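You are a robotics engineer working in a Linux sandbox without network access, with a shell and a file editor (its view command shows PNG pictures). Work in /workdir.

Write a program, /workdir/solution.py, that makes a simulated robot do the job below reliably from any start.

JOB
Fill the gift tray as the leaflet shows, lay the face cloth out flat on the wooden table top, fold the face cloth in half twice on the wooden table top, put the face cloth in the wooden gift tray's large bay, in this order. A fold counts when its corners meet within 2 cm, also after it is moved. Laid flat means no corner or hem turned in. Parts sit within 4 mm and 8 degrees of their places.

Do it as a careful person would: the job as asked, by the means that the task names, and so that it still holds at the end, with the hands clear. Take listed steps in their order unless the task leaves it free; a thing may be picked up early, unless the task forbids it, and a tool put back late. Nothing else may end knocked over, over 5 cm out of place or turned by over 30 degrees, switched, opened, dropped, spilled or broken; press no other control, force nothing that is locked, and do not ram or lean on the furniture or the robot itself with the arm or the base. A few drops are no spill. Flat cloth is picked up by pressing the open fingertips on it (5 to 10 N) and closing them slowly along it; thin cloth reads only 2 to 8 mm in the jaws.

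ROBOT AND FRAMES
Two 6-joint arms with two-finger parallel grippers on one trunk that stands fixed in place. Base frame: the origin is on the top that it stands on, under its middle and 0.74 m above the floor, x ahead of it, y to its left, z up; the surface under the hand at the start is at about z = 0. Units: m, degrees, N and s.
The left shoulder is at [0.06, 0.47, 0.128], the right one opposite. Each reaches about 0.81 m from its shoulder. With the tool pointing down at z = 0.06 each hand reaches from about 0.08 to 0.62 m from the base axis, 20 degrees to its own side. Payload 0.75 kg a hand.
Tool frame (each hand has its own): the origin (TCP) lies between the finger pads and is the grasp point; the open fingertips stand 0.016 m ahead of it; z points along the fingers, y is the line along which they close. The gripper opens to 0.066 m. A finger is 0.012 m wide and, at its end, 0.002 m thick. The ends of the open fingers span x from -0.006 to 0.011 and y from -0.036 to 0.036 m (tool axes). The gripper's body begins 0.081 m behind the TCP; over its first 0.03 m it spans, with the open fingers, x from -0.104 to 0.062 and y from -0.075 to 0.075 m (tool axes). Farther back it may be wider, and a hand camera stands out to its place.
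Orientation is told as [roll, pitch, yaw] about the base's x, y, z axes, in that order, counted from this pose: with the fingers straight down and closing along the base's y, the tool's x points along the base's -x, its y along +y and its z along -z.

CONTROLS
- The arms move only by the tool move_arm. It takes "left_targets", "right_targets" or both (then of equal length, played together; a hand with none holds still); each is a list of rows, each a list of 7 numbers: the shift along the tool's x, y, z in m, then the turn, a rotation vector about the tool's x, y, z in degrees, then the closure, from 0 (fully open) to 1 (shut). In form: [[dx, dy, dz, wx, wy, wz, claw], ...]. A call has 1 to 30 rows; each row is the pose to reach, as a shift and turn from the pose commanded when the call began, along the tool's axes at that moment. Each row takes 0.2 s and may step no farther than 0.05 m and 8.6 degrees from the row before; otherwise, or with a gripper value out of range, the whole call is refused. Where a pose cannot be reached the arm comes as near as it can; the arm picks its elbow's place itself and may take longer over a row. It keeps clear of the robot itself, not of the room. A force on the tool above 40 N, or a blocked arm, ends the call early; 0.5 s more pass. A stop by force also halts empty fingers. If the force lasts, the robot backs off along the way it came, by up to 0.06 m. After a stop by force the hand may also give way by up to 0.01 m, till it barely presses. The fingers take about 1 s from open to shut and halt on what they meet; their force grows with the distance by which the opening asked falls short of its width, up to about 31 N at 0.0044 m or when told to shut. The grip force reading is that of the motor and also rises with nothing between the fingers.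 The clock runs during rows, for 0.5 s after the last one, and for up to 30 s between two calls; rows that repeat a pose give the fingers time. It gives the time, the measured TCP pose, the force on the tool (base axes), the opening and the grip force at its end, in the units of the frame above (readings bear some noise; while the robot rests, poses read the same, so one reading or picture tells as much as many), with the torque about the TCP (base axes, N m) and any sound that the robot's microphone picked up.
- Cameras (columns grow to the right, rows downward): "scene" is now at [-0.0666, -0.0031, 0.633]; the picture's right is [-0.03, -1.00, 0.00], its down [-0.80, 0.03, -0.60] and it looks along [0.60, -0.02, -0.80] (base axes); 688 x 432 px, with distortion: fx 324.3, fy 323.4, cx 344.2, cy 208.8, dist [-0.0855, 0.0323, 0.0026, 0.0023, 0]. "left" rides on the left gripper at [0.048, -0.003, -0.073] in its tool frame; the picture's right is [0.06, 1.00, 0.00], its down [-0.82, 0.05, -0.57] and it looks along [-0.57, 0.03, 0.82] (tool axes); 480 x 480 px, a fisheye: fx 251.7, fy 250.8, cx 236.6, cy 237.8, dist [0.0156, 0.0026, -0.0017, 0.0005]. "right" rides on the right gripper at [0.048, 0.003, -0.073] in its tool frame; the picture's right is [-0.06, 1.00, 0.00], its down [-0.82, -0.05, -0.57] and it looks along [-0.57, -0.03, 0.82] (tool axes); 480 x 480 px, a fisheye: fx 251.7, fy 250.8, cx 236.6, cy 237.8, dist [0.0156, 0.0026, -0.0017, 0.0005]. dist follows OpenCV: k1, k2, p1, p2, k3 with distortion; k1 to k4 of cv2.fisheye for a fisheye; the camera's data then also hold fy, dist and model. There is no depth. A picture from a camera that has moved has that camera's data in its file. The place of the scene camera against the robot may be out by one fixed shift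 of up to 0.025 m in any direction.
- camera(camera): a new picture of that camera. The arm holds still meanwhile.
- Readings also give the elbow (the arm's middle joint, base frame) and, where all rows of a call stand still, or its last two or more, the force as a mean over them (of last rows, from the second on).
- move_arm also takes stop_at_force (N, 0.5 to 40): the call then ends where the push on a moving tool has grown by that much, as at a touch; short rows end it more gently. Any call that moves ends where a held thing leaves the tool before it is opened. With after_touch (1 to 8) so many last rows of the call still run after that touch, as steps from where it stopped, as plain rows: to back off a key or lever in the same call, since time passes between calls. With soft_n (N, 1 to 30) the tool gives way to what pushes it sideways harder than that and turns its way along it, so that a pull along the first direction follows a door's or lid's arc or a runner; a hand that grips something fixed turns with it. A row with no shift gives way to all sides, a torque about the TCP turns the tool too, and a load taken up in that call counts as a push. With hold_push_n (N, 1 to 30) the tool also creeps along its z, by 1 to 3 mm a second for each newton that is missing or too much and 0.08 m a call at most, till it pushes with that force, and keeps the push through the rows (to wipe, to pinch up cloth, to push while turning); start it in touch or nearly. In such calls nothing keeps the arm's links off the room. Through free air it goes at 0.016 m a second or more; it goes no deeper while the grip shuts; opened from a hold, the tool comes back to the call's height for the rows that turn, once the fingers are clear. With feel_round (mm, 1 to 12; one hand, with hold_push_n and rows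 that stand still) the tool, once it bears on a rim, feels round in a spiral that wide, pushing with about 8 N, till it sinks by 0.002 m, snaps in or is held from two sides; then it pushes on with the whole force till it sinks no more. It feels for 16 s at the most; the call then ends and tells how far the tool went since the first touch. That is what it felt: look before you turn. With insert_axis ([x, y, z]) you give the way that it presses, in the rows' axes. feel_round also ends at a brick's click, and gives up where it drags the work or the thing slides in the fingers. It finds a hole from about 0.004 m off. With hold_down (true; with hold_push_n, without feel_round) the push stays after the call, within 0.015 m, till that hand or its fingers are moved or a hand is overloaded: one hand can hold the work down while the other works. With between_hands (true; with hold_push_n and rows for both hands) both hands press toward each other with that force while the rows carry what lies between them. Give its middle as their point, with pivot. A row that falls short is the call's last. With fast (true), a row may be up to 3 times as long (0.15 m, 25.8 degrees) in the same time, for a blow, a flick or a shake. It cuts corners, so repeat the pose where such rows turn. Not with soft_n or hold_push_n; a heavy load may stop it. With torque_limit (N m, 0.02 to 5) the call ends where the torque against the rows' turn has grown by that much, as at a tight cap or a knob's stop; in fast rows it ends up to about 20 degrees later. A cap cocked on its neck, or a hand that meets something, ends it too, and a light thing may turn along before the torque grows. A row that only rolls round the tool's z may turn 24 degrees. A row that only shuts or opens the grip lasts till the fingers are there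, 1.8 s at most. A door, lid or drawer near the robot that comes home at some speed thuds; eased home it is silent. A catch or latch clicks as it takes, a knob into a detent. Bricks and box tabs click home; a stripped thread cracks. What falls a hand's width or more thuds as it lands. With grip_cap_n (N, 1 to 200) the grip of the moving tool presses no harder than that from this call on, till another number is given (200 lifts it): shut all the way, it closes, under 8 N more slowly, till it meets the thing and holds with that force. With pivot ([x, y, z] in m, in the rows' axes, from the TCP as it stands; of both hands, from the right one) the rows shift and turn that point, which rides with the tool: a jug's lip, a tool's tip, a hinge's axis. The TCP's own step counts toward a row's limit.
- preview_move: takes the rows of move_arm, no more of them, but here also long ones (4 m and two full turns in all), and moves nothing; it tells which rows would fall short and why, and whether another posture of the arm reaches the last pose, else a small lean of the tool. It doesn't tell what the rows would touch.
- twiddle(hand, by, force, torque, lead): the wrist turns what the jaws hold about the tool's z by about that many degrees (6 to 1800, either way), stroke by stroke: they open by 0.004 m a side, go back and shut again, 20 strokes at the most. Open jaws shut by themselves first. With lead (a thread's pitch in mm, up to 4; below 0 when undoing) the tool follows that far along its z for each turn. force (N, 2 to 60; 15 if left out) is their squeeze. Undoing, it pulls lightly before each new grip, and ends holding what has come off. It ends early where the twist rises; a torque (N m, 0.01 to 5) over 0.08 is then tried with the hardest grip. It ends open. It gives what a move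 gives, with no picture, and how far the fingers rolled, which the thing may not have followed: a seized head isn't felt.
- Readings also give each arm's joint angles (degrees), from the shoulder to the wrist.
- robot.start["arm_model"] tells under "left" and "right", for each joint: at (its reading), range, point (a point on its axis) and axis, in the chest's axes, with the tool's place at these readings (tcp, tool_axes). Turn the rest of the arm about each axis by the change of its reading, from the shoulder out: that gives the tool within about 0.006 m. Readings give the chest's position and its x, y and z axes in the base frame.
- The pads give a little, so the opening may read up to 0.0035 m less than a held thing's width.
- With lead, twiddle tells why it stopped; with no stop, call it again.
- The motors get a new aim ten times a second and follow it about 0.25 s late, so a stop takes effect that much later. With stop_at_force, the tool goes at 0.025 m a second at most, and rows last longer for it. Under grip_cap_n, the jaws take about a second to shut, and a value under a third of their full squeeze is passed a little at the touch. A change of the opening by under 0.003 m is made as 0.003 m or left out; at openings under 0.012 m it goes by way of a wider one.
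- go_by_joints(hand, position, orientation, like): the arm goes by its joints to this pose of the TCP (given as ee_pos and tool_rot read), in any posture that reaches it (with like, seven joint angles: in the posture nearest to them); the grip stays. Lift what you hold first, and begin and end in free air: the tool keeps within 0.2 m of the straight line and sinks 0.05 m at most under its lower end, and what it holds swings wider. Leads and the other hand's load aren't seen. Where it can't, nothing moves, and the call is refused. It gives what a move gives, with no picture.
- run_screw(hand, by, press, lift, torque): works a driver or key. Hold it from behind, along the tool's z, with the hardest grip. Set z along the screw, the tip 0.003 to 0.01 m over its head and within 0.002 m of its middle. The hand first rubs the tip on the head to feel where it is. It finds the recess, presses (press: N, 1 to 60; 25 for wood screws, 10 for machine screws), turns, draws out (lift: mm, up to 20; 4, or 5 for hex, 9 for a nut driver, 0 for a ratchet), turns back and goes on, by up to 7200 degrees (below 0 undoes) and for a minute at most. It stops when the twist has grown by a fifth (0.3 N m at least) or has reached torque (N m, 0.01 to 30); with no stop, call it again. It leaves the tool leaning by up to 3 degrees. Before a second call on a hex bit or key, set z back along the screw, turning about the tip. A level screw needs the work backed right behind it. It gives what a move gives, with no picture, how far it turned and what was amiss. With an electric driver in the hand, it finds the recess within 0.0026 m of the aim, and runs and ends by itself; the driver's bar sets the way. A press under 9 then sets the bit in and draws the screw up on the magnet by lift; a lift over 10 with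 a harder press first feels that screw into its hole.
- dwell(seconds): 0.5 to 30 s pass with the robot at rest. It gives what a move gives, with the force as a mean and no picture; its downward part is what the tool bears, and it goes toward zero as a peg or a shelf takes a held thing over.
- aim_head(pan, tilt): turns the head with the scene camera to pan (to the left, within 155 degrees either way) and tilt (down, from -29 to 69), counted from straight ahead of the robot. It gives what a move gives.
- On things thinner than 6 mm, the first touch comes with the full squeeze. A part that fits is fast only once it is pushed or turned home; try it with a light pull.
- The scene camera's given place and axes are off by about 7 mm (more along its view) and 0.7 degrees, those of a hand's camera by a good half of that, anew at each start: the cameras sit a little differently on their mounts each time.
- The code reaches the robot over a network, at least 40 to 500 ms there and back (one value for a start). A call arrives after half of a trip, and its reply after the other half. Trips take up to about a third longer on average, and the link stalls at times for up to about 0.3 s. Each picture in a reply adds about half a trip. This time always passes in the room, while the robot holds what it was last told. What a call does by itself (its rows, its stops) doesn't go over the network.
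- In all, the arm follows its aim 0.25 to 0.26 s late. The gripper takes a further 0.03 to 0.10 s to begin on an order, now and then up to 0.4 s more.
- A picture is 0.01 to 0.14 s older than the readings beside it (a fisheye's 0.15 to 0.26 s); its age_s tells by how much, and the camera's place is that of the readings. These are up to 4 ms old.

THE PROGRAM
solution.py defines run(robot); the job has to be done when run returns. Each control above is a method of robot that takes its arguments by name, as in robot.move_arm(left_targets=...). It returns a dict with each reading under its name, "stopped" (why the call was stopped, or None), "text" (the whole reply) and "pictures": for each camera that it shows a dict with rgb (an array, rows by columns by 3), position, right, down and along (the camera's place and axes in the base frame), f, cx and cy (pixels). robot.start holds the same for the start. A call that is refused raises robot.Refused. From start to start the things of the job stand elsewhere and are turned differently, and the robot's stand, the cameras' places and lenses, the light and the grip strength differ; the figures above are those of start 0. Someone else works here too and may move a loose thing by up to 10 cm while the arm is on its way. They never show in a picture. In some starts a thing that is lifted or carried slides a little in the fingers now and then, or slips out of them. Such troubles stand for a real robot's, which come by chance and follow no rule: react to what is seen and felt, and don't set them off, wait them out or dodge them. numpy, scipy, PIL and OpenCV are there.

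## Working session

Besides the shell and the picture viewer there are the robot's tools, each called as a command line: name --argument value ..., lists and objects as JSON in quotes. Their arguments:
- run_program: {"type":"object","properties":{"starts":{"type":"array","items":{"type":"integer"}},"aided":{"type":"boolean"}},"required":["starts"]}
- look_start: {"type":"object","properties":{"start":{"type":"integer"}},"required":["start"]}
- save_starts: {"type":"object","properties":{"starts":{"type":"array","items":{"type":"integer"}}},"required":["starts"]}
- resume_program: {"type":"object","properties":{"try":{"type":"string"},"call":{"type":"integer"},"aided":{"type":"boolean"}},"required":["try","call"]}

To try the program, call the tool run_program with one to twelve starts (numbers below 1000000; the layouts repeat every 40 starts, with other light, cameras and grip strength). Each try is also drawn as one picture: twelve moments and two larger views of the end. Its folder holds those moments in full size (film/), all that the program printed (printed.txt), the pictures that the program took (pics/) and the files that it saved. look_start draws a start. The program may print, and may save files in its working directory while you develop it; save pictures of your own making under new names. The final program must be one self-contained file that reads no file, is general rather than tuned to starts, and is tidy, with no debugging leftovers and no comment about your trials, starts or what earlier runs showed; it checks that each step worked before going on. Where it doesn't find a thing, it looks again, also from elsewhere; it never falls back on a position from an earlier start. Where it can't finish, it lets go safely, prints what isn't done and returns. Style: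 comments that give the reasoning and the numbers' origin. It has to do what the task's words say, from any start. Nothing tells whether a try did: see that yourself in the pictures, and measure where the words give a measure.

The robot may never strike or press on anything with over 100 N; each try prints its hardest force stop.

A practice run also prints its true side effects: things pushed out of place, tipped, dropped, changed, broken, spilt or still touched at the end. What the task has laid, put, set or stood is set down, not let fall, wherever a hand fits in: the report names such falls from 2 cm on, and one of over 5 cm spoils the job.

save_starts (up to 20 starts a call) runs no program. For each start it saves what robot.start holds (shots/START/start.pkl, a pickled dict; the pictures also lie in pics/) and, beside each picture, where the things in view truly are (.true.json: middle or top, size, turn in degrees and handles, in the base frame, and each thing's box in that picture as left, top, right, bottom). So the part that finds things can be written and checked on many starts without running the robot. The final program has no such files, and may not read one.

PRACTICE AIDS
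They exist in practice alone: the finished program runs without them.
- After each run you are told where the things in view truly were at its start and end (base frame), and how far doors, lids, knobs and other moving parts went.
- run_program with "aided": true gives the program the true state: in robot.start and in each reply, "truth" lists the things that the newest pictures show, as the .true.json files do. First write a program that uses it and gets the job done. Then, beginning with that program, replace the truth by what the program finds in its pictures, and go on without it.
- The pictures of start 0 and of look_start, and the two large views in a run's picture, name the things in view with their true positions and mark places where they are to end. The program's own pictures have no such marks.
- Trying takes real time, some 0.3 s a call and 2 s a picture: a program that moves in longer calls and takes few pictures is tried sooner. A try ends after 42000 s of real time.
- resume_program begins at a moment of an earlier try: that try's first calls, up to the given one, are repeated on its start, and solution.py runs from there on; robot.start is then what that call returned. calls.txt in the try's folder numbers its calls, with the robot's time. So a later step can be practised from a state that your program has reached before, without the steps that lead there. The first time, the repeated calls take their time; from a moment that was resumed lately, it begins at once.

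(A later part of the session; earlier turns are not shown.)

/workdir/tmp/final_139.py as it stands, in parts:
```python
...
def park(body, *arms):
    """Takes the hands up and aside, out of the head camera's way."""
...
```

```bash
cd /workdir && cat src/d_arm.py; cat src/i_run.py
```

```text
from c_things import *
# ----------------------------------------------------------------------------
# The arms.  All planning is done in true poses; an Arm turns them into commands,
# allowing for its joints' zero errors, their sag and their friction.
# ----------------------------------------------------------------------------
UPPER_ARM, FOREARM, HAND = vec(0.06, 0, 0.30), 0.30, 0.20       # links, from robot.start["arm_model"]
# The joints' ranges, narrowed so that neither the elbow (straight at 11) nor the wrist (at 0) gets stretched,
# and the forearm doesn't fold onto the shoulder (at about 160).
JOINT_LOW, JOINT_HIGH = vec(-170, -100, 24, -170, 15, -170), vec(170, 68, 155, 170, 122, 170)
WRIST_TO_TOOL = vec([0, 0, 1], [0, 1, 0], [-1, 0, 0])
FRICTION = vec(0.15, 0.5, 0.35, 0.25, 0.25, 0.2)    # degrees that each joint trails its aim, rather less than more
FULL_OPENING = 0.066
FINGERTIP = vec(0.003, 0, 0.016)                    # middle of the fingers' ends, tool frame
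TOUCH, SLIP = 'touch', 'slip'       # the stops of a move that are to be expected


class Trouble(Exception):
    """A step can't go on as planned."""


def claw_for(opening):
    return float(np.clip(1 - opening / FULL_OPENING, 0, 1))


def tips_at(xy, z, R):
    """The tool's pose that puts the middle of the fingertips there."""
    return pose(at(xy, z), R) @ pose(-FINGERTIP)


def tips_of(T):
    return apply(T, FINGERTIP)


def forward(shoulder, q):
    R = turn([0, 0, q[0]]) @ turn([0, q[1], 0])
    p = shoulder + R @ UPPER_ARM
    R = R @ turn([0, q[2] - 90, 0])
    p = p + FOREARM * R[:, 0]
    R = R @ Rotation.from_euler('XYX', q[3:], degrees=True).as_matrix()
    return pose(p + HAND * R[:, 0], R @ WRIST_TO_TOOL)


def inverse(shoulder, T):
    """Joint angles (elbow up) for a tool pose; beyond reach the arm comes out stretched."""
    w = T[:3, 3] - HAND * T[:3, 2] - shoulder
    upper, d = np.linalg.norm(UPPER_ARM), np.linalg.norm(w)
    rise = np.degrees(np.arcsin(w[2] / d))
    a, b = (np.degrees(np.arccos(np.clip((u * u + d * d - v * v) / (2 * u * d), -1, 1)))
            for u, v in ((upper, FOREARM), (FOREARM, upper)))
    q0, q1 = heading(w), heading(UPPER_ARM[::2]) - rise - a
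    q2 = 90 - q1 + b - rise
    M = (turn([0, 0, q0]) @ turn([0, q1 + q2 - 90, 0])).T @ T[:3, :3] @ WRIST_TO_TOOL.T
    wrist = np.arctan2(M[1, 0], -M[2, 0]), np.arccos(np.clip(M[0, 0], -1, 1)), np.arctan2(M[0, 1], M[0, 2])
    return np.r_[q0, q1, q2, np.degrees(wrist)]


class Arm:
    def __init__(self, side, start):
        self.side = side
        self.shoulder = vec(0.06, 0.47 if side == 'left' else -0.47, 0.128)
        self.zero_errors, self.shift = np.zeros(6), np.zeros(3)     # found by calibrate()
        self.sag = np.zeros(6)                                      # learnt from every free move
        self.update(start)
        self.command, self.claw = self.read, claw_for(self.width)
        self.aim, self.unsure = self.pose, False        # a stop leaves the command known only roughly
        self.told_mount = np.linalg.inv(self.read) @ View(start['pictures'][side]).told
        self.mount = self.told_mount

    def update(self, reply):
        self.read = pose(reply[self.side + '_ee_pos'], tool_axes(reply[self.side + '_tool_rot']))
        self.width, self.angles = reply[self.side + '_grip_width'], reply[self.side + '_joint angles']

    def true(self, read):
        return pose(self.shift) @ forward(self.shoulder, inverse(self.shoulder, read) + self.zero_errors)

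    @property
    def pose(self):
        return self.true(self.read)

    def joints(self, T):
        """What the joints read when the tool is truly at T."""
        return inverse(self.shoulder, pose(-self.shift) @ T) - self.zero_errors

    def reaches(self, T):
        q = self.joints(T)
        return bool(np.all((q > JOINT_LOW) & (q < JOINT_HIGH)))

    def eased(self, T):
        """T, or if that is just too far or too near, T leant about the fingertips to bring the wrist into reach."""
        tips = tips_of(T)
        axis = at(toward(heading(tips - self.shoulder) - 90), 0)
        leant = (tips_at(tips, tips[2], turn(lean * axis) @ T[:3, :3]) for lean in (4, 8, 12, -4, -8))
        return T if self.reaches(T) else next(filter(self.reaches, leant), T)

    def way(self, T0, T):
        """The shift and turn from T0 to T; the long way round if the wrist's stop bars the short one."""
        d = offset(T, T0)
        if abs((self.joints(T) - self.joints(T0))[5] - d[3:] @ T0[:3, 2]) > 180:
            d[3:] -= 360 * unit(d[3:])
        return d

    def commands(self, poses):
        """Commands that lead each joint by its friction, in the direction that it has to go."""
        q = inverse(self.shoulder, self.read)
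        lead = np.clip(inverse(self.shoulder, self.command) - q - self.sag, -FRICTION, FRICTION)
        out = []
        for T in poses:
            if not self.reaches(T) and self.reaches(self.aim):      # it may start out at full stretch
                raise Trouble('the %s hand cannot reach %s' % (self.side, T[:3, 3].round(2)))
            q, before = self.joints(T), q
            lead = np.clip(lead + 4 * (q - before), -FRICTION, FRICTION)
            out.append(forward(self.shoulder, q + self.sag + lead))
        return out

    def paced_commands(self, poses):
        """Commands cut to what a row may step: after a stop the first one also takes up the sag."""
        def follow(before, command):
            d = offset(command, before)
            return nudged(before, d / max(1, np.linalg.norm(d[:3]) / 0.049, np.linalg.norm(d[3:]) / 8.5))

        return list(itertools.accumulate(self.commands(poses), follow, initial=self.command))[1:]

    def learn_sag(self):
        """What a joint at rest in free air trails by beyond its friction is sag."""
        trail = inverse(self.shoulder, self.command) - inverse(self.shoulder, self.read)
        self.sag = np.clip(np.clip(self.sag, trail - FRICTION, trail + FRICTION), -3, 3)

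    def fingers(self, tool):
        """The fingers as part of a scene: first their tips, then the rest."""
        return [(finger_model(self.width, *span), tool) for span in ((-0.025, 0.016), (-0.06, -0.025))]


class Body:
    """The robot: both arms, their moves and the cameras."""

    def __init__(self, robot):
        self.robot = robot
        self.left, self.right = self.arms = Arm('left', robot.start), Arm('right', robot.start)
        self.scene_pose = None
        self.at_rest = True
        self.setbacks = Trouble, robot.Refused, ValueError, cv2.error       # the last two: a picture allows no fit

    def call(self, control, **arguments):
        """Runs a control and takes in its readings.  Gives TOUCH or SLIP if it was stopped by one."""
        reply = getattr(self.robot, control)(**arguments)
        self.at_rest = control == 'dwell'
        why = reply.get('stopped') or 'out of reach' * ('out of reach' in reply['text'])
        for arm in self.arms:
            arm.update(reply)
        if not why or 'as was asked' in why:
            return TOUCH if why else None
        log('  STOP', why[:120])  #dbg
        for arm in self.arms:       # any other stop ends the commands where the tools are
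            arm.command, arm.aim = arm.read, arm.pose
        if 'left the' not in why:
            raise Trouble('an arm is held up')
        return SLIP

    def move(self, goals, step=0.04, rows=1, touching=False, **options):
        """Runs the arms through their waypoints together.  Gives why the move was stopped, or None.

        goals: {arm: [(pose or None, opening or None), ...]}, None keeping what is.
        """
        paths = {arm: [(arm.aim, arm.claw)] for arm in goals}
        for waypoints in zip(*goals.values()):
            legs = []
            for (arm, path), (T, opening) in zip(paths.items(), waypoints):
                T0, claw0 = path[-1]
                legs.append((path, T0, claw0, np.zeros(6) if T is None else arm.way(T0, arm.eased(T)),
                             0 if opening is None else claw_for(opening) - claw0))
            # Rows may be 0.05 m and 8.6 degrees; the margin is for the friction lead.
            n = int(np.ceil(max([rows] + [max(np.linalg.norm(d[:3]) / step, np.linalg.norm(d[3:]) / 6.5) - 1e-6
                                          for _, _, _, d, _ in legs])))
            for path, T0, claw0, d, closing in legs:
                path += [(nudged(T0, d * k / n), claw0 + closing * k / n) for k in range(1, n + 1)]
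        plans = {arm: list(zip(arm.paced_commands([T for T, _ in path]), path)) for arm, (_, *path) in paths.items()}
        for first in range(0, len(next(iter(plans.values()))), 30):
            stopped = self.play({arm: plan[first:first + 30] for arm, plan in plans.items()}, options)
            if stopped:
                return stopped
        if not touching:
            for arm in goals:
                if not (arm.unsure and self.rejoin(arm, arm.aim)):
                    arm.learn_sag()
        return None

    def play(self, plans, options):
        """One call of move_arm.  Rows count from the commanded pose, so that is kept track of."""
        targets = {}
        for arm, plan in plans.items():
            steps = [(np.linalg.inv(arm.command) @ command, claw) for command, (_, claw) in plan]
            targets[arm.side + '_targets'] = [
                np.r_[D[:3, 3], rotvec_of(D[:3, :3]), np.clip(claw, 0, 1)].tolist() for D, claw in steps]
            arm.claw = steps[-1][1]
        stopped = self.call('move_arm', **targets, **options)
        for arm, plan in plans.items():
            arm.unsure |= bool(stopped)
            if not stopped:
                arm.command, (arm.aim, _) = plan[-1]
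            elif stopped == TOUCH:      # that leaves the command on its way, as far as the tool has got
                command, aim = min([(arm.command, arm.aim)] + [(command, aim) for command, (aim, _) in plan],
                                   key=lambda pair: np.linalg.norm(offset(pair[1], arm.pose)[:3]))
                arm.command, arm.aim = command, aim
            log('   %s %s aim %s err %s w %.4f %s' % (arm.side[0], len(plan), mm(arm.aim[:3, 3]), mmdeg(offset(arm.pose, plan[-1][1][0])), arm.width, (stopped or '')[:150]))  #dbg
        return stopped

    def go(self, arm, *poses, opening=None, **options):
        return self.move({arm: [(T, opening) for T in poses]}, **options)

    def settle(self, arms, within=0.001, tries=8):
        """Repeats the aims till friction has let the tools get there."""
        for _ in range(tries):
            gaps = {arm: offset(arm.pose, arm.aim) for arm in arms}
            off = [arm for arm, d in gaps.items() if np.linalg.norm(d[:3]) > within or np.linalg.norm(d[3:]) > 0.8]
            if any(np.linalg.norm(gaps[arm][:3]) > 0.02 for arm in off):
                raise Trouble('an arm is held up')      # pushing on would only press harder
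            if not off or self.move({arm: [(None, None)] for arm in off}):
                return

    def grip(self, arms, opening, rows=1, **options):
        """Moves the fingers alone, so that a tool in touch keeps its push."""
        targets = {}
        for arm in arms:
            claws = np.linspace(arm.claw, arm.claw if opening is None else claw_for(opening), rows + 1)[1:]
            arm.claw = claws[-1]
            targets[arm.side + '_targets'] = [[0] * 6 + [float(claw)] for claw in claws]
        return self.call('move_arm', **targets, **options)

    def rejoin(self, arm, T):
        """A short free move by joints.  Unlike rows it names its end outright, so it settles the
        commanded pose, which stops and pressing leave uncertain by a centimetre.  False if refused."""
        T = arm.eased(T)
        [command] = arm.commands([T])
        angles = Rotation.from_matrix(command[:3, :3] @ FINGERS_DOWN).as_euler('xyz', degrees=True)
        try:
            stopped = self.call('go_by_joints', hand=arm.side, position=command[:3, 3].tolist(),
                                orientation=angles.tolist(), like=arm.angles)
        except self.robot.Refused:      # as when the hands are close together
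            return False
        if not stopped:
            arm.command, arm.aim, arm.unsure = command, T, False
        log('   %s rejoin aim %s err %s w %.4f %s' % (arm.side[0], mm(T[:3, 3]), mmdeg(offset(arm.pose, T)), arm.width, (stopped or '')[:150]))  #dbg
        return True

    def lift(self, arms, height):
        """Takes the hands up out of a touch, which has shifted their commands by an unknown height."""
        arms = [arm for arm in arms if not self.rejoin(arm, pose(UP * height) @ arm.pose)]
        goals = {arm: [(pose(UP * (height + 0.01)) @ arm.pose, None)] for arm in arms}
        if goals and not self.move(goals, touching=True):
            for arm in arms:
                shift = pose(UP * (arm.pose - arm.aim)[2, 3])
                arm.command, arm.aim = shift @ arm.command, shift @ arm.aim

    def set_free(self):
        """After any trouble: sets down whatever the hands still hold, right below, and takes them clear."""
        self.call('dwell', seconds=0.5)     # jaws that have just lost their load are still closing
        shut = [arm for arm in self.arms if arm.claw > 0.99]
        holding = [arm for arm in shut if arm.width > 0.002]
        with contextlib.suppress(Trouble):      # a hand that can go no lower lets go where it is
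            for _ in range(3 if holding else 0):    # the joints' friction can pass for a touch, but not thrice
                if not self.move({arm: [(pose(UP * min(0, 0.016 - tips_of(arm.pose)[2])) @ arm.pose, None)]
                                  for arm in holding}, 0.005, touching=True, stop_at_force=6):
                    break
        if shut:
            self.grip(shut, min(max(arm.width for arm in shut) + 0.03, FULL_OPENING))
        self.lift([arm for arm in self.arms if tips_of(arm.pose)[2] < 0.07], 0.06)
        self.lift([arm for arm in self.arms if np.linalg.norm(offset(arm.pose, arm.aim)[:3]) > 0.01], 0.01)

    def persist(self, step, tries):
        """Repeats a step till it tells that the work is done.  After trouble it lets go safely and goes on."""
        troubled = False
        for _ in range(tries):
            try:
                if troubled:
                    self.set_free()
                troubled = False
                if step():
                    return True
            except self.setbacks as trouble:
                print('Trying again, since', trouble)
                log('TROUBLE', trouble)  #dbg
                troubled = True
        return False

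    def look(self, arm=None):
        """A balanced picture, from a hand or else the head, with its camera's true pose."""
        if not self.at_rest and arm:        # a hand's picture is up to 0.26 s old
            self.call('dwell', seconds=0.5)
        name = arm.side if arm else 'scene'
        view = View(self.robot.camera(camera=name)['pictures'][name])
        if arm:
            view.read = view.told @ np.linalg.inv(arm.told_mount)
            view.tool = arm.true(view.read)
            view.T, view.fingers = view.tool @ arm.mount, arm.fingers(view.tool)
        elif self.scene_pose is not None:
            view.T = self.scene_pose
        return balance(view)
from h_cloth import *
# ----------------------------------------------------------------------------
# The job
# ----------------------------------------------------------------------------
def run(robot):
    body = Body(robot)
    to_do = ['fill the gift tray', 'spread the face cloth, fold it twice and put it in the large bay']
    try:
        filler = Filler(body, calibrate(body))
        checkpoint('cal', body, filler.tray)  #dbg
        filler.survey()
        filler.fill()
        checkpoint('filled', body, filler)  #dbg
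        to_do = to_do[1:]
        Folder(body, filler).fold_and_stow()
        to_do = ['put a part back that has left its place in the gift tray']
        filler.inspect()
        filler.fill()       # moves nothing if that look has found all in place
        print('The gift tray is filled, with the folded face cloth in its large bay.')
    except body.setbacks as trouble:
        print('Not done: %s.  Reason: %s.' % ('; '.join(to_do), trouble))
        log('GAVE UP', trouble)  #dbg
    try:
        body.set_free()
        park(body, *body.arms)
    except body.setbacks as trouble:
        print('The hands could not be taken clear: %s.' % trouble)
    body.look(); rel('end'); final_parts()  #dbg
```

```bash
cd /workdir && python3 - <<'E'
from PIL import Image
import glob
names='248_scene 251_right 261_right 268_scene 269_scene 272_right 290_scene 293_right 297_scene 300_right 315_scene 318_right'.split()
names='219_scene 248_scene 251_right 261_right 268_scene 269_scene 272_right 290_scene 293_right 297_scene 300_right 315_scene'.split()
from PIL import ImageDraw
W=Image.new('RGB',(4*500,3*360))
for i,n in enumerate(names):
    im=Image.open(f'runs/139_start209/pics/{n}.png').convert('RGB')
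    im.thumbnail((500,360))
    ImageDraw.Draw(im).text((5,5),n,fill=(255,255,0))
    W.paste(im,((i%4)*500,(i//4)*360))
W.save('tmp/m.png')
E
cat src/g_outline.py; head -5 runs/139_start209/calls.txt; grep -n camera runs/139_start209/calls.txt | sed -n 36,60p
```

```text
from f_parts import *
# ----------------------------------------------------------------------------
# Seeing the cloth: its outline on the table, its corners and edges.
# ----------------------------------------------------------------------------
SIDE = 0.300        # of the square cloth
LAYER = 0.006       # height that each layer adds


def line_through(points):
    """Middle, direction (first point to last) and largest deviation of the best line."""
    middle = points.mean(0)
    direction = np.linalg.svd(points - middle, full_matrices=False)[2][0]
    direction = direction * np.sign(direction @ (points[-1] - points[0]) + 1e-12)
    return middle, direction, np.abs((points - middle) @ left_of(direction)).max()


def left_of(v):
    return vec(-v[1], v[0])


def crossing(first, second):
    (a, u, _), (b, v, _) = first, second
    return a + u * ((b - a) @ left_of(v)) / (u @ left_of(v) + 1e-12)


class Corner:
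    """A convex corner.  Going round counter-clockwise, one edge comes in and one goes out."""

    def __init__(self, coming, going):
        self.xy = crossing(coming, going)
        self.edges = going[1], -coming[1]               # both pointing away from it
        self.inward = unit(going[1] - coming[1])
        self.angle = wrap(heading(self.edges[1]) - heading(self.edges[0]))
        self.rough = coming[2] + going[2]  #dbg

    def inside(self, depth):
        return self.xy + depth * self.inward


class Outline:
    """The cloth's footprint as one picture shows it, for cloth between the heights z0 and z1.

    Only the part within `reach` of `around`, along x and y, is traced.
    """
    STEP = 0.002

    def __init__(self, view, z0=0.0, z1=LAYER, around=(0.3, 0.0), reach=0.8):
        count, labels, stats, _ = cv2.connectedComponentsWithStats(
            cv2.morphologyEx(view.mask(is_purple), cv2.MORPH_OPEN, np.ones((3, 3))))
        if count < 2 or stats[1:, 4].max() < 300:
            raise Trouble('the face cloth is not in sight')
        patch = (labels == 1 + stats[1:, 4].argmax()).astype(np.uint8)
        # Blue over green is +0.28 on the cloth and -0.17 on wood, in sun or shade; the edge lies half way.
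        green, blue = view.rgb[..., 1], view.rgb[..., 2]
        purple = np.where(cv2.dilate(patch, np.ones((5, 5))), (blue - green) / (blue + green + 20) - 0.05, -0.2)
        pixels = np.stack(np.meshgrid(*map(np.arange, patch.shape[::-1])), -1)
        # The hand is black, or grey where it shines; so is the cloth's rim in the shade, but only as a thin line.
        soft = cv2.blur(view.rgb, (3, 3))
        hand = (soft.max(-1) < np.where(soft[..., 0] - soft[..., 2] < 16, 110, 62)) & (patch == 0)
        hand = cv2.morphologyEx(hand.astype(np.uint8), cv2.MORPH_OPEN, np.ones((5, 5)))
        for model, T in view.fingers:       # a finger can also mirror the table
            for solid in model.solids:
                vertices = view.project(apply(T, np.vstack([solid.low, solid.high])))
                cv2.fillConvexPoly(hand, cv2.convexHull(vertices.astype(np.int32)), 1)
        hidden = cv2.dilate(hand | ~view.shows(pixels, 2), np.ones((9, 9)))
        # The silhouette is the footprint smeared along the line of sight; what the views
        # of it on the lowest and the highest level have in common is the footprint.
        spots = view.on_level(pixels[patch > 0][::7], z0)[:, :2]
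        origin, end = np.clip([spots.min(0) - 0.02, spots.max(0) + 0.02], vec(*around) - reach, vec(*around) + reach)
        if min(end - origin) < 0.02:
            raise Trouble('the face cloth is not where it was')
        grid = origin + 0.001 * np.stack(np.meshgrid(*map(np.arange, (end - origin) / 0.001)), -1)
        levels = [view.project(np.dstack([grid, np.full(grid.shape[:2], z)])) for z in (z0, z1)]
        inside = np.min([view.sample(level, purple.astype(np.float32)) for level in levels], 0) > 0
        contours = cv2.findContours(inside.astype(np.uint8), cv2.RETR_EXTERNAL, cv2.CHAIN_APPROX_NONE)[0]
        if not contours:
            raise Trouble('the face cloth is not in sight')
        contour = max(contours, key=cv2.contourArea)
        self.area = cv2.contourArea(contour) * 1e-6  #dbg
        ring = contour[::int(np.sign(cv2.contourArea(contour, True))) or 1, 0]
        ring = origin + 0.001 * np.mean([np.roll(ring, k, 0) for k in range(-2, 3)], 0)
        run = np.r_[0, np.cumsum(np.linalg.norm(np.diff(ring, axis=0), axis=1))]
        self.points = np.column_stack([np.interp(np.arange(0, run[-1], self.STEP), run, c) for c in ring.T])
        seen = view.project(np.column_stack([self.points, np.full(len(self.points), (z0 + z1) / 2)]))
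        # It isn't the cloth's own edge where a finger or a border cuts it off.
        self.clear = (view.sample(seen[None], hidden)[0] == 0) & (np.abs(self.points - around).max(1) < reach - 0.003)
        self.view, self.top, self.middle = view, z1, self.points.mean(0)
        self.corners = self.find_corners()

    def stretch(self, start, near, far):
        """The line through the outline between two distances from point `start`; None if it is hidden."""
        ks = (start + np.arange(round(near / self.STEP), round(far / self.STEP) + 1)) % len(self.points)
        return line_through(self.points[ks[self.clear[ks]]]) if self.clear[ks].mean() > 0.6 else None

    def find_corners(self):
        """Corners of about a right angle, judged by the edges from 8 to 50 mm away."""
        before, after = (np.roll(self.points, k, 0) - self.points for k in (12, -12))
        bend = np.sum(unit(before) * unit(after), 1)
        corners = []
        for i in np.flatnonzero((bend > -0.5) & (bend >= np.max([np.roll(bend, k) for k in range(-12, 13)], 0))):
            coming, going = self.stretch(i, -0.05, -0.008), self.stretch(i, 0.008, 0.05)
            if coming and going:
                corner = Corner(coming, going)
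                if 60 < corner.angle < 115 and np.linalg.norm(corner.xy - self.points[i]) < 0.012:
                    corners.append(corner)
        return corners

    def free_edges(self):
        """Pairs of corners that have one whole edge of the cloth between them, counter-clockwise."""
        return [(a, b) for a in self.corners for b in self.corners
                if 0.8 < np.linalg.norm(b.xy - a.xy) / SIDE < 1.08
                and min(a.edges[0] @ unit(b.xy - a.xy), b.edges[1] @ unit(a.xy - b.xy)) > 0.9
                and self.deviation(a.xy, b.xy) < 0.03]

    def rectangle(self, depth, width, within):
        """Its corners, counter-clockwise from the near left one, if it is a rectangle of about that size."""
        box = cv2.boxPoints(cv2.minAreaRect(self.points.astype(np.float32)))
        count = len(self.points)
        marks = sorted(np.linalg.norm(self.points - corner, axis=1).argmin() for corner in box)
        spans = [np.arange(a + 4, b - 3) % count for a, b in zip(marks, marks[1:] + [marks[0] + count])]
        if min(map(len, spans)) < 10:
            return None
        lines = [line_through(self.points[span]) for span in spans]
        corners = np.array([crossing(lines[i - 1], lines[i]) for i in range(4)])
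        corners = np.roll(corners, -(corners @ (-1, 1)).argmax(), 0)
        sides = np.linalg.norm(np.roll(corners, -1, 0) - corners, axis=1)
        log('  rectangle', mm(sides), 'stray', mm([line[2] for line in lines]), mm(corners[0]), '%.0f' % heading(corners[0] - corners[1]))  #dbg
        fits = np.abs(sides - (width, depth) * 2).max() < within and max(line[2] for line in lines) < within
        return corners if fits else None

    def corner_near(self, xy):
        near = [c for c in self.corners if np.linalg.norm(c.xy - xy) < 0.03]
        if not near:
            raise Trouble("the face cloth's corner is not where it was")
        return min(near, key=lambda c: np.linalg.norm(c.xy - xy))

    def distance_from(self, other):
        """How near the other outline four fifths of this one's clear points are."""
        gaps = np.linalg.norm(self.points[self.clear, None] - other.points, axis=2).min(1)
        return np.percentile(gaps, 80) if len(gaps) else np.inf

    def deviation(self, a, b):
        """How far the outline strays at most from the straight edge between two points."""
        way = a + np.linspace(0.05, 0.95, 30)[:, None] * (b - a)
        return np.linalg.norm(way[:, None] - self.points, axis=2).min(1).max()

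    def extent(self, origin, direction, within):
        """How far the outline reaches from `origin` along `direction`, in a strip of half-width `within`."""
        along, across = (self.points - origin) @ direction, (self.points - origin) @ left_of(direction)
        strip = (np.abs(across) < within) & (along > 0)
        if (strip & self.clear).sum() < within / self.STEP:
            raise Trouble("the face cloth's edge is hidden")
        return np.median(along[strip & self.clear])

    def is_rolled(self, corners):
        """Whether a hem lies rolled back on top of the folded cloth, whose corners are given.

        A roll's flank changes the brightness by a sixth or more within 6 mm, smooth cloth by a twenty-fifth.
        """
        u, v = np.meshgrid(np.linspace(0.2, 0.8, 90), np.linspace(0.1, 0.7, 90))
        grid = corners[0] + u[..., None] * (corners[1] - corners[0]) + v[..., None] * (corners[3] - corners[0])
        light = np.log(self.view.sample(self.view.project(np.dstack([grid, np.full(u.shape, self.top)]))).sum(-1) + 1)
        light = cv2.GaussianBlur(light, (0, 0), 1.5, sigmaY=4)
        log('  rolled %.2f' % np.median(np.abs(light[:, 6:] - light[:, :-6]).max(1)))  #dbg
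        return np.median(np.abs(light[:, 6:] - light[:, :-6]).max(1)) > 0.09
1 3.6 s move_arm
2 4.6 s go_by_joints
3 5.5 s go_by_joints
4 7.0 s aim_head
5 7.2 s camera
166:166 212.6 s camera
167:167 212.9 s camera
187:187 246.7 s camera
188:188 247.0 s camera
191:191 252.3 s camera
192:192 252.6 s camera
204:204 274.7 s camera
205:205 275.1 s camera
215:215 289.2 s camera
218:218 293.5 s camera
227:227 306.5 s camera
234:234 318.9 s camera
235:235 319.3 s camera
238:238 325.1 s camera
255:255 350.0 s camera
258:258 356.0 s camera
262:262 363.1 s camera
265:265 369.0 s camera
279:279 391.9 s camera
282:282 395.2 s camera
295:295 419.0 s camera
298:298 424.5 s camera
314:314 448.2 s camera
317:317 453.6 s camera
333:333 482.4 s camera
```

View /workdir/tmp/m.png

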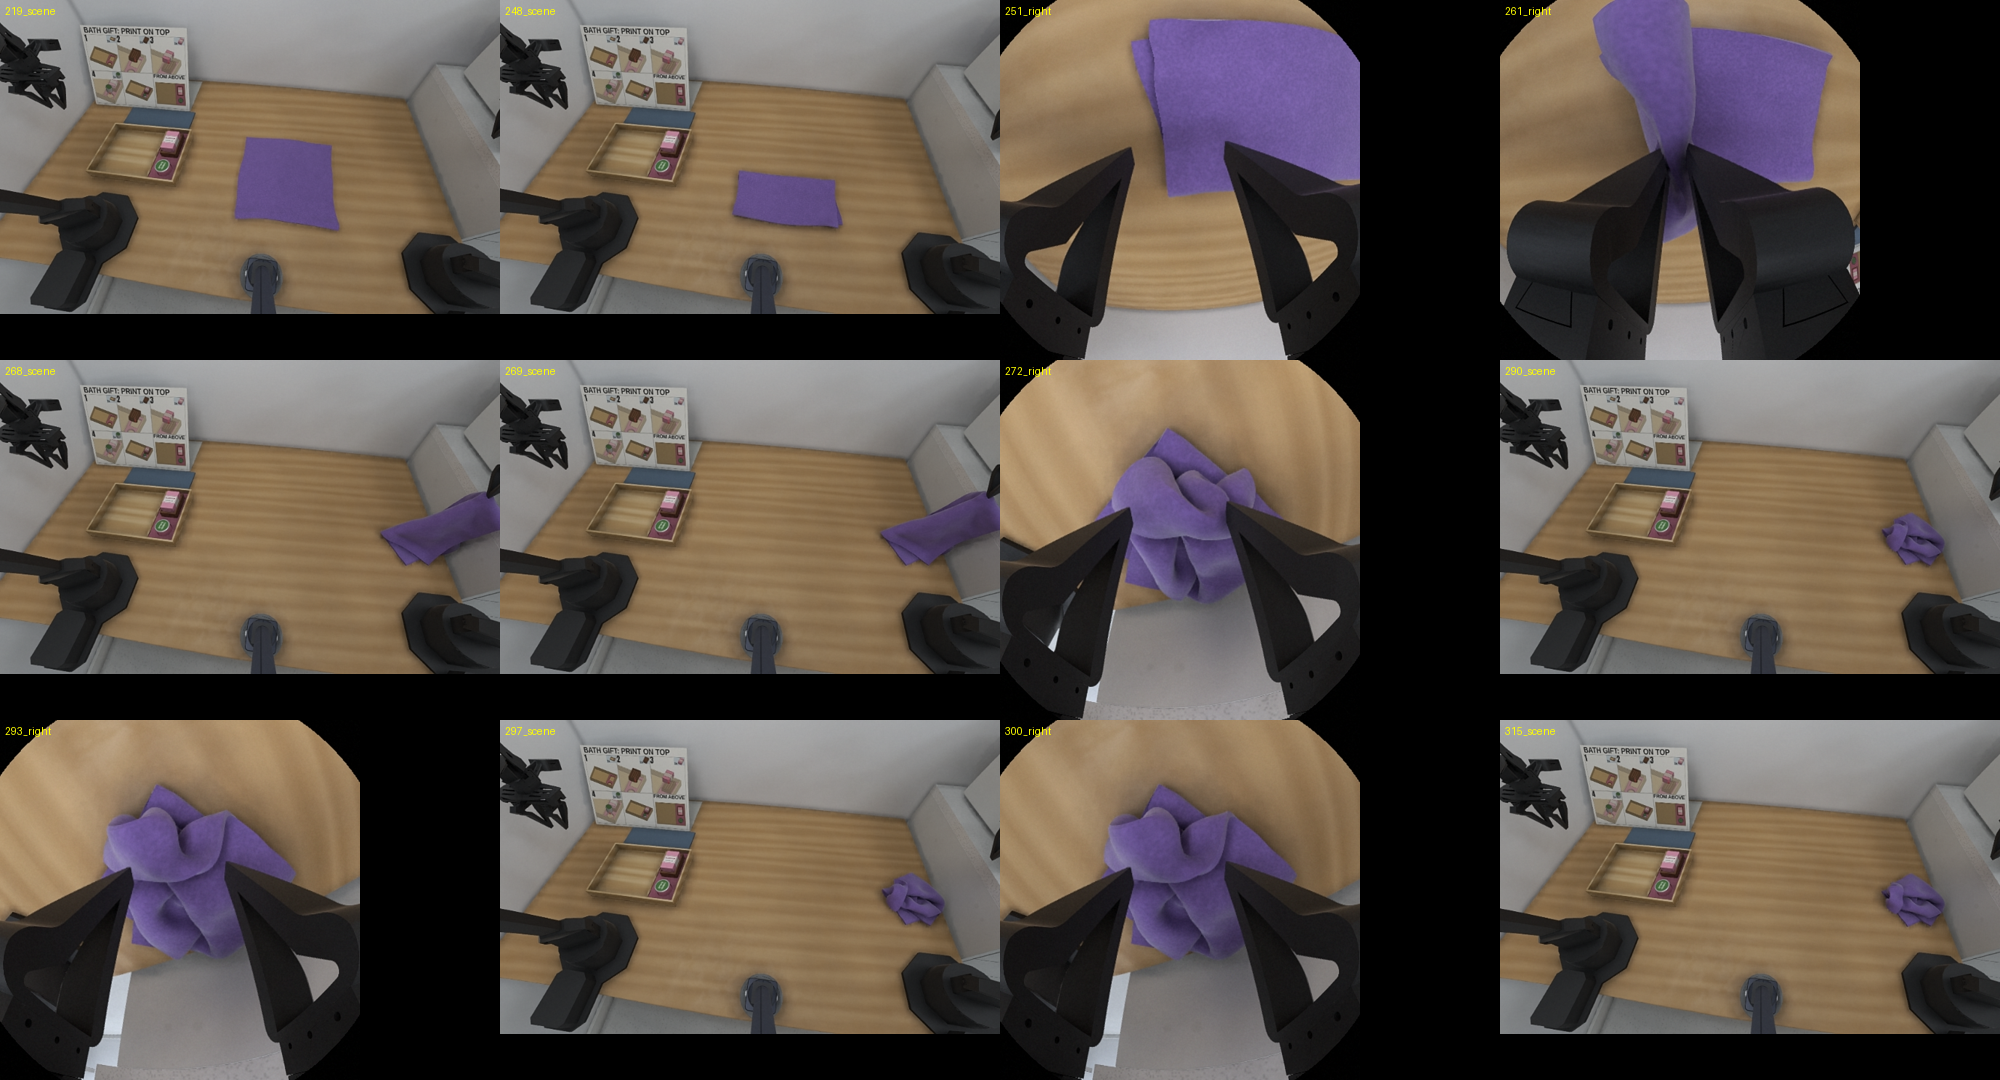

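```bash
cd /workdir
cmp solution.py tmp/final_139.py && cat > solution.py <<'E'
import numpy as np
def show(r, tag):
    print(tag, 'pos', r['right_ee_pos'], 'rot', r['right_tool_rot'], 'w', r['right_grip_width'], 'F', r['right_force'], r['right_finger_force'], r.get('stopped'))
def shot(robot):
    robot.dwell(seconds=0.5)
    robot.camera(camera='right')
    r = robot.camera(camera='scene')
    for t in r.get('truth', []):
        if 'cloth' in str(t.get('name')): print('   ', {k: v for k, v in t.items() if k not in ('box',)})
def run(robot):
    show(robot.start, 'start'); shot(robot)
    r = robot.move_arm(right_targets=[[0, 0, -0.012, 0, 0, 0, 0]]); show(r, 'up12'); shot(robot)
    r = robot.move_arm(right_targets=[[0, 0.025 * k / 3, -0.002 * k / 3, 0, 0, 0, 0] for k in (1, 2, 3)]); show(r, 'stroke'); shot(robot)
    r = robot.move_arm(right_targets=[[0, 0, -0.0115 * k, 0, 0, 0, 0] for k in (1, 2)]); show(r, 'up23'); shot(robot)
    r = robot.move_arm(right_targets=[[0, 0, -0.0115 * k, 0, 0, 0, 0] for k in (1, 2)]); show(r, 'up46'); shot(robot)
E
cat src/exp.py; cat tmp/main_q.py; cat src/dbgtools.py; cat build.py
```

```text
import prog
from prog import *
def stow(robot,cp,trace=False,**g):
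    body,f,corners=restore(robot,cp+'/cp_step2.pkl'); prog.__dict__.update(g)
    for a in body.arms: a.unsure=False
    carry=f.carry
    def traced(paths,step=0.025,touching=False):
        for P in ([[T] for T in paths[f.left]] if trace and step<0.02 else [paths[f.left]]):
            carry({f.left:P},step,touching); body.look(); C=true_corners(); T=f.left.pose; t=tips_of(T)-frame_off(f.filler); M=turn(UP*heading(T[:2,1]))
            log('TR tips',mm(t),'c0..3',((C-t)@M*1000).round().astype(int).tolist())
    f.carry=traced
    body.look(); C0=true_corners(); f.stow(corners); body.look(); rel('end'); C=true_corners(); sg=np.sign(f.left.pose[0,1])
    log('TR shift',(((C-C[3])*sg-(C0-C0[3]))[:3,:2]*1000).round().astype(int).tolist(),'middle',mm(np.array(truth('face cloth')['centre'])[:2]+frame_off(f.filler)[:2]-f.bay()[0]))
def sweep(robot,cp,**g):
    body,f,corners=restore(robot,cp+'/cp_step2.pkl'); prog.__dict__.update(g); f.sweeps=0
    for a in body.arms: a.unsure=False; a.update(robot.start); body.rejoin(a,REST[a.side])
    for _ in range(3):
        o=f.overview(4); rel('end'); c=o.rectangle(.15,.15,.025)
        if not o.is_rolled(c): break
        f.sweep(c)
def land(robot,way=None,sub=2,R_end=None):
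    """from hanging at LANDING[0] in any run"""
    body,f,_=restore(robot,'091_start69/cp_step2.pkl'); arm=body.left
    for a in body.arms:
        a.zero_errors=np.zeros(6); a.shift=np.zeros(3); a.sag=np.zeros(6); a.update(robot.start); a.command=a.read; a.aim=a.pose; a.unsure=False
    arm.claw=1.0; ims=[]
    def see():
        v=body.look(); t=truth('wooden gift tray'); T=flat_pose(t['centre'],0,t['yaw'])@flat_pose((-0.144,-0.099),0,90); C=apply(np.linalg.inv(T),true_corners())
        log('TR tips',(apply(np.linalg.inv(T),tips_of(arm.pose))*1000).round().astype(int).tolist(),'c0..3',(C*1000).round().astype(int).tolist(),truth('face cloth').get('foot_top_z'),truth('face cloth').get('lies_open'))
        u=v.project(apply(T,vec(.09,-.17,.06)),v.told); ims.append(np.clip(v.sample(u+np.stack(np.meshgrid(*[np.linspace(-95,95,340)]*2),-1))*1.2,0,255).astype(np.uint8)[:,:,::-1])
    see(); onward=toward(truth('wooden gift tray')['yaw']+90); t0=tips_of(arm.aim); R=arm.aim[:3,:3]; b0,l0,z0=0.155,0.09,0.20
    W=np.array(way or LANDING); P=lambda w:tips_at(t0[:2]-(w[0]-b0)*onward+(w[1]-l0)*left_of(onward),t0[2]+w[2]-z0,(turn(w[3:]) if len(w)>3 else np.eye(3))@R)
    for a,b in zip(W,W[1:]):
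        n=sub if np.linalg.norm((b-a)[:2])>0.03 else 1
        for k in range(1,n+1): f.carry({arm:[P(a+(b-a)*k/n)]},0.016,True); see()
    body.go(arm,pose(at(0.008*onward,0.002))@arm.aim,opening=FULL_OPENING,rows=6,touching=True); body.go(arm,pose(UP*0.06)@arm.aim,step=0.012); see()
    while len(ims)%4: ims.append(np.zeros_like(ims[0]))
    cv2.imwrite('/workdir/tmp/m.png',np.vstack([np.hstack(ims[i:i+4]) for i in range(0,len(ims),4)])); cv2.imwrite('land.png',cv2.imread('/workdir/tmp/m.png'))
def Y(*w): return [(0.155,0.09,0.20,0,0,0)]+[(b,l,z,0,0,y) for b,l,z,y in w]
TAIL=((0.031,-0.01,0.05,0),(0.008,0,0.026,0),(0,0,0.018,0))
W2=Y((0.155,0.14,0.20,-25),(0.155,0.14,0.122,-25),(0.15,0.04,0.118,-25),(0.125,0.0,0.11,-18),(0.08,-0.025,0.09,0),*TAIL)
W3=Y((0.155,0.145,0.20,-22),(0.155,0.145,0.122,-22),(0.15,0.055,0.116,-22),(0.12,0.015,0.103,-10),(0.075,-0.018,0.08,0),(0.031,-0.01,0.047,0),*TAIL[1:])
W4=Y((0.16,0.125,0.20,0),(0.16,0.125,0.125,0),(0.155,0.06,0.118,0),(0.125,0.005,0.11,0),(0.08,-0.028,0.09,0),*TAIL)
def RS(*w): return Y(*[(0.049+l,0.023-b,z,90) for b,l,z in w])
W5=RS((0.30,0,0.20),(0.30,0,0.125),(0.22,0,0.105),(0.15,0,0.095),(0.09,0,0.075),(0.04,0,0.045),(0.008,0,0.026),(0,0,0.018))

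def tow(robot,cp,**g):
    body,f,corners=restore(robot,cp+'/cp_step2.pkl'); prog.__dict__.update(g); arm=body.left; ims=[]
    for a in body.arms: a.unsure=False
    def see():
        v=body.look(); t=truth('wooden gift tray'); T=flat_pose(t['centre'],0,t['yaw'])@flat_pose((-0.144,-0.099),0,90); C=true_corners(); M=turn(UP*heading(arm.pose[:2,1])) if ims else np.eye(3)
        log('TR tips',(apply(np.linalg.inv(T),tips_of(arm.pose)-frame_off(f.filler))*1000).round().astype(int).tolist(),'c3',(apply(np.linalg.inv(T),C[3])*1000).round().astype(int).tolist(),'c0..2',((C-C[3])[:3]@M*1000).round().astype(int).tolist(),truth('face cloth').get('lies_open'),'w %.4f'%arm.width)
        u=v.project(vec(*truth('face cloth')['centre'])); ims.append(np.clip(v.sample(u+np.stack(np.meshgrid(*[np.linspace(-75,75,340)]*2),-1))*1.2,0,255).astype(np.uint8)[:,:,::-1])
    carry=f.carry
    def traced(paths,step=0.025,touching=False):
        for T in paths[arm]: carry({arm:[T]},step,touching); see()
    f.carry=traced; see(); f.stow(corners); see(); rel('end'); final_parts(); log('TR middle',mm(np.array(truth('face cloth')['centre'])[:2]+frame_off(f.filler)[:2]-f.bay()[0]))
    while len(ims)%4: ims.append(np.zeros_like(ims[0]))
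    cv2.imwrite('land.png',np.vstack([np.hstack(ims[i:i+4]) for i in range(0,len(ims),4)]))

def tw(robot,cp,roll=14,inset=0.026,height=0.009,push=7,force=14,ease=None,rows=5,pics=False,lift=0.012,aside=None,hook=None):
    body,f,corners=restore(robot,cp+'/cp_step2.pkl'); arm=body.left; ims=[]; aside=ASIDE if aside is None else aside
    for a in body.arms: a.unsure=False
    out=[]
    def see(tag,look=True):
        if look: body.look()
        C=true_corners(); M=turn(UP*heading(arm.pose[:2,1])) if out else np.eye(3)
        out.append((C-C[3])[:3]@M*1000)
        log('TR %-7s'%tag,'tips',mm(tips_of(arm.pose)),'c3',mm(C[3]),out[-1][:,:2].round().astype(int).tolist(),'w %.1f'%(1000*arm.width),'roll %.1f'%np.degrees(np.arcsin(arm.pose[2,1])))
        if pics and look and len(out)>1: ims.append(np.clip(View(body.robot.camera(camera='left')['pictures']['left']).rgb,0,255).astype(np.uint8)[:380,50:430,::-1])
    rolled=lambda facing:down(facing-90,roll,facing+180)
    def towing(xy,z):
        share=np.interp(np.linalg.norm(xy-start),*TURNING)
        return tips_at(xy,z,rolled(heading(ahead)+share*(heading(onward)-heading(ahead))))
    see('start',False)
    f.filler.seek_tray(f.outline.view)
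    ahead=unit(corners[2]+corners[3]-corners[0]-corners[1]); middle=corners.mean(0)+aside*left_of(ahead)
    f.hover({arm:(middle+0.05*ahead,down(heading(ahead)-90))},FULL_OPENING)
    start=middle+(f.close_up(arm,middle+0.075*ahead,4).extent(middle,ahead,0.04)-inset)*ahead
    f.press({arm:(start,rolled(heading(ahead)))},height,push); see('landed',pics)
    if hook: hook(body,arm,see)
    else:
        stopped=body.grip([arm],0,rows,hold_push_n=push,grip_cap_n=force)
        if stopped or arm.width>0.023: log('TR regrip',stopped); body.grip([arm],0,2,hold_push_n=push,grip_cap_n=force+4)
        see('pinched',pics)
        if ease: body.grip([arm],0,ease[1],hold_push_n=ease[0]); see('eased',pics)
        body.lift([arm],lift)
    see('lifted')
    bay,onward=f.bay(); end=bay+RELEASE*onward+(aside-0.007)*left_of(onward)
    way=[(start+gone*toward(heading(ahead)+60),z) for gone,z in ((0.02,0.035),(0.07,0.06))]+[(end-short*onward,z) for short,z in TOW]
    f.carry({arm:[towing(*s) for s in way]},0.016,touching=True); see('towed',pics)
    body.go(arm,towing(end+0.008*onward,0.02),opening=FULL_OPENING,rows=6,touching=True); body.go(arm,pose(UP*0.06)@arm.aim,step=0.012)
    body.look(); C=true_corners(); E=(C-C[3])[:3]@turn(UP*90)*1000
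    log('TR shift',(E-out[0])[:,:2].round().astype(int).tolist(),'max %.0f'%(1000*max(np.linalg.norm((a-b)[:2]) for a in C for b in C)))
    if ims: cv2.imwrite('land.png',np.hstack(ims))
def run(robot):
    import importlib, exp
    L=open('/workdir/tmp/queue.txt').read().strip().split('\n'); open('/workdir/tmp/queue.txt','w').write('\n'.join(L[1:])+'\n')
    log('EXP',L[0])
    try: eval(L[0],vars(exp),{'robot':robot})
    except (Trouble,robot.Refused) as t: log('GAVE UP',t)
"""Development only: logging and overlays."""
import time, pickle
_f=None; _t0=time.time(); KEPT=[]; STATE={'calls':0,'time':0,'truth':{}}
def log(*a):
    global _f
    if _f is None: _f=open('log.txt','w')
    print('%3d %5.1f'%(STATE['calls'],STATE['time']),*a,file=_f,flush=True)
def mm(v): return '['+' '.join('%.1f'%(1000*x) for x in v)+']'
def mmdeg(d): return mm(d[:3])+'('+' '.join('%.1f'%x for x in d[3:])+')'
def keep(view,scene,tag,fitted=(0,),marks=()):
    im=np.clip(view.rgb,0,255).astype(np.uint8)[:,:,::-1].copy(); k=2
    im=cv2.resize(im,None,fx=k,fy=k,interpolation=cv2.INTER_CUBIC)
    pt=lambda a:tuple(int(round(((q+.5)*k-.5)*16)) for q in a)
    for w in (fitted if scene else ()):
        P,n,f,wt=find_edges(view,[scene[w]]+scene[:w]+scene[w+1:],2); u=view.project(apply(scene[w][1],P))
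        for a,b in zip(u,f):
            g=np.linalg.norm(a-b); cv2.circle(im,pt(a),20,(0,0,255) if np.isnan(g) else (0,255,0) if g<1 else (0,255,255),-1,cv2.LINE_AA,4)
    for i,P in enumerate(marks):
        for a in view.project(np.atleast_2d(P)): cv2.circle(im,pt(a),36,[(0,255,0),(0,0,255),(255,255,0),(0,255,255)][i%4],-1,cv2.LINE_AA,4)
    if view.fisheye: im=cv2.rotate(im,cv2.ROTATE_180)
    KEPT.append(tag); cv2.imwrite('k%03d_%s.jpg'%(STATE['calls'],tag.replace(' ','')),im,[1,88])
class Spy:
    def __init__(s,robot):
        s._r=robot; s.start=robot.start; s.Refused=robot.Refused; s._see(robot.start)
        s._f=None if isinstance(robot,Replay) else open('rec.pkl','wb'); s._rec('start',{},robot.start)
    def _rec(s,n,k,r):
        if s._f: pickle.dump((n,k,dict(r)),s._f); s._f.flush()
    def _see(s,r):
        STATE['time']=r.get('time',STATE['time']); STATE['reply']=r
        for t in r.get('truth') or []: STATE['truth'][t['name']]=t
    def __getattr__(s,n):
        f=getattr(s._r,n)
        def g(**k):
            r=f(**k); STATE['calls']+=1; s._see(r); s._rec(n,k,r); return r
        return g
def checkpoint(name,*objs):
    body=objs[0]; r=body.robot; sb=body.setbacks; body.robot=None; body.setbacks=(Trouble,); pickle.dump((STATE['calls'],objs),open('cp_%s.pkl'%name,'wb')); body.robot=r; body.setbacks=sb; log('CHECKPOINT',name)
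def restore(robot,path):
    n,objs=pickle.load(open('/workdir/runs/'+path,'rb')); objs[0].robot=Spy(robot); STATE['calls']=n; return objs
def truth(name):
    return STATE['truth'].get(name)
def records(run):
    import glob
    f=open(sorted(glob.glob('/workdir/runs/%s/rec.pkl'%(run if run.endswith('/') else run+'*')))[-1],'rb'); out=[]
    while True:
        try: out.append(pickle.load(f))
        except EOFError: return out
class Replay:
    Refused=KeyError
    def __init__(s,run,skip=0): s.r=records(run); s.i=skip; s.start=s.r[skip][2]
    def __getattr__(s,n):
        def g(**k):
            s.i+=1; m,_,r=s.r[s.i]; assert m==n,(s.i,m,n); return r
        return g
def keep_outline(view,o,tag,z=0.003,marks=()):
    """the picture rectified to the table, seen from above (x up, y left)"""
    m=o.middle; n=260; k=0.001
    g=np.stack(np.meshgrid(np.arange(-n,n),np.arange(-n,n)),-1); P=np.dstack([m[0]-g[...,1]*k,m[1]-g[...,0]*k,np.full(g.shape[:2],z)])
    im=np.clip(view.sample(view.project(P)),0,255).astype(np.uint8)[:,:,::-1].copy()
    pt=lambda p:(int(round(n-(p[1]-m[1])/k)),int(round(n-(p[0]-m[0])/k)))
    for p,c in zip(o.points[::2],o.clear[::2]): cv2.circle(im,pt(p),0,(0,255,0) if c else (0,0,255),-1)
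    for c in o.corners: cv2.line(im,pt(c.xy),pt(c.inside(.02)),(0,255,255),1); cv2.putText(im,'%.0f/%.1f'%(c.angle,c.rough*1000),pt(c.inside(.03)),0,.4,(255,255,255),1)
    for i,p in enumerate(marks): cv2.circle(im,pt(p),2,[(0,255,0),(0,0,255),(255,255,0),(0,255,255)][i%4],-1)
    cv2.imwrite('k%03d_%s.jpg'%(STATE['calls'],tag.replace(' ','')),im,[1,90])
def true_corners():
    t=truth('face cloth'); return None if t is None else np.array(t['own_corners'])
def note_cloth(tag,view,o):
    C=true_corners(); keep_outline(view,o,tag,marks=[] if C is None else C)
    if C is not None:
        near=[(int(np.linalg.norm(C[:,:2]-c.xy,axis=1).argmin()),c) for c in o.corners]
        log('  see',tag,'area %.4f'%o.area,' '.join('c%d%s'%(i,mm(c.xy-C[i,:2])) for i,c in near),'| true',(C*1000).round().astype(int).tolist(),truth('face cloth').get('lies_open'))
def note_head(body,tag):
    v=body.look()
    try: note_cloth(tag,v,Outline(v))
    except Trouble: pass
def rel(tag):
    C=true_corners()
    if C is None: return
    D=max(np.linalg.norm(a[:2]-b[:2]) for a in C for b in C); t=truth('face cloth')
    log('REL',tag,((C-C[3])*1000).round().astype(int)[:3].tolist(),mm(C[3]),'max %.0f'%(D*1000),'top',t['top_z'],t.get('lies_open'))
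def variant():
    import os
    return int(os.getcwd().split('start')[-1].split('/')[0]) if 'start' in os.getcwd() else 0
def final_parts():
    t=truth('wooden gift tray')
    if t is None: return
    T=flat_pose(t['centre'],0,t['yaw']); o=''
    for n,s in (('slatted soap dish',OBLONG_POCKET),('blossom bath soap',OBLONG_POCKET),('hand balm tin',ROUND_POCKET)):
        p=truth(n); d=apply(np.linalg.inv(T),np.array(p['centre']))-at(s,0); o+=' %s %s y%.0f t%.0f'%(n.split()[-1],mm(d).replace('.0',''),wrap(p['yaw']-t['yaw'],180),p['tilt'])
    log('PARTS',o)
NAMES={'soap dish':'slatted soap dish','soap':'blossom bath soap','tin':'hand balm tin'}
def frame_off(f):
    t=truth('wooden gift tray'); return at(f.tray[:2,3]-t['centre'][:2],0)
def note_located(f,part,views,T,agreement):
    t=truth(NAMES[part.name]); c=apply(T,UP*part.height/2); ims=[]
    log('LOCATED',part.name,'%.2f'%agreement,len(views),mm(c),'tilt %.0f'%tilt_of(T),'' if t is None else '/%d err %s'%(t['tilt'],mm(c-t['centre']-frame_off(f))))
    for v in views:
        cc=v.project(c); h=0.07*v.focal[0]/np.linalg.norm(c-v.T[:3,3]); sg=-1 if v.fisheye else 1
        im=np.clip(v.sample(cc+sg*np.stack(np.meshgrid(*[np.linspace(-h,h,200)]*2),-1)),0,255).astype(np.uint8)[:,:,::-1].copy()
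        P=apply(T,part.skin.points+part.skin.middle); vis=np.sum((part.skin.normals@T[:3,:3].T)*(P-v.T[:3,3]),1)<0
        for p,top in zip(v.project(P[vis]),part.skin.normals[vis,2]>0.9):
            q=((p-cc)*sg/h+1)*99.5; cv2.circle(im,(int(round(q[0])),int(round(q[1]))),0,[(255,0,0),(0,255,255)][int(top)],-1)
        ims.append(im)
    cv2.imwrite('k%03d_loc.jpg'%STATE['calls'],np.hstack(ims),[1,92])
def note_part(f,part,tag):
    if truth('wooden gift tray') is None: return
    f.body.look(); t=truth(NAMES[part.name])
    log('   part',tag,'middle in tool',mm(apply(np.linalg.inv(f.arm.pose),t['centre']+frame_off(f))-FINGERTIP),'tilt',t['tilt'],t.get('foot_top_z'))
"""python3 build.py dev [main.py] | final : joins src/[a-z]_*.py into solution.py"""
import sys,glob,re
mode=sys.argv[1]; out=[]
files=sorted(glob.glob('/workdir/src/[a-z]_*.py'))
for f in files:
    lines=[l for l in open(f).read().split('\n') if not re.match(r'from [a-z]_\w+ import \*',l)]
    if mode=='final': lines=[l for l in lines if not l.rstrip().endswith('#dbg')]
    out.append('\n'.join(lines).strip('\n'))
if mode=='dev':
    out.append(open('/workdir/src/dbgtools.py').read())
    open('/workdir/src/prog.py','w').write('\n\n\n'.join(out)+'\n')
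    main=open(sys.argv[2]).read() if len(sys.argv)>2 else 'import prog\ndef run(robot):\n    prog.run(Spy(robot))\n'
    open('/workdir/solution.py','w').write("import sys; sys.path.insert(0,'/workdir/src'); sys.dont_write_bytecode=True\nfrom prog import *\n"+main)
else: open('/workdir/solution.py','w').write('\n\n\n'.join(out)+'\n')
```

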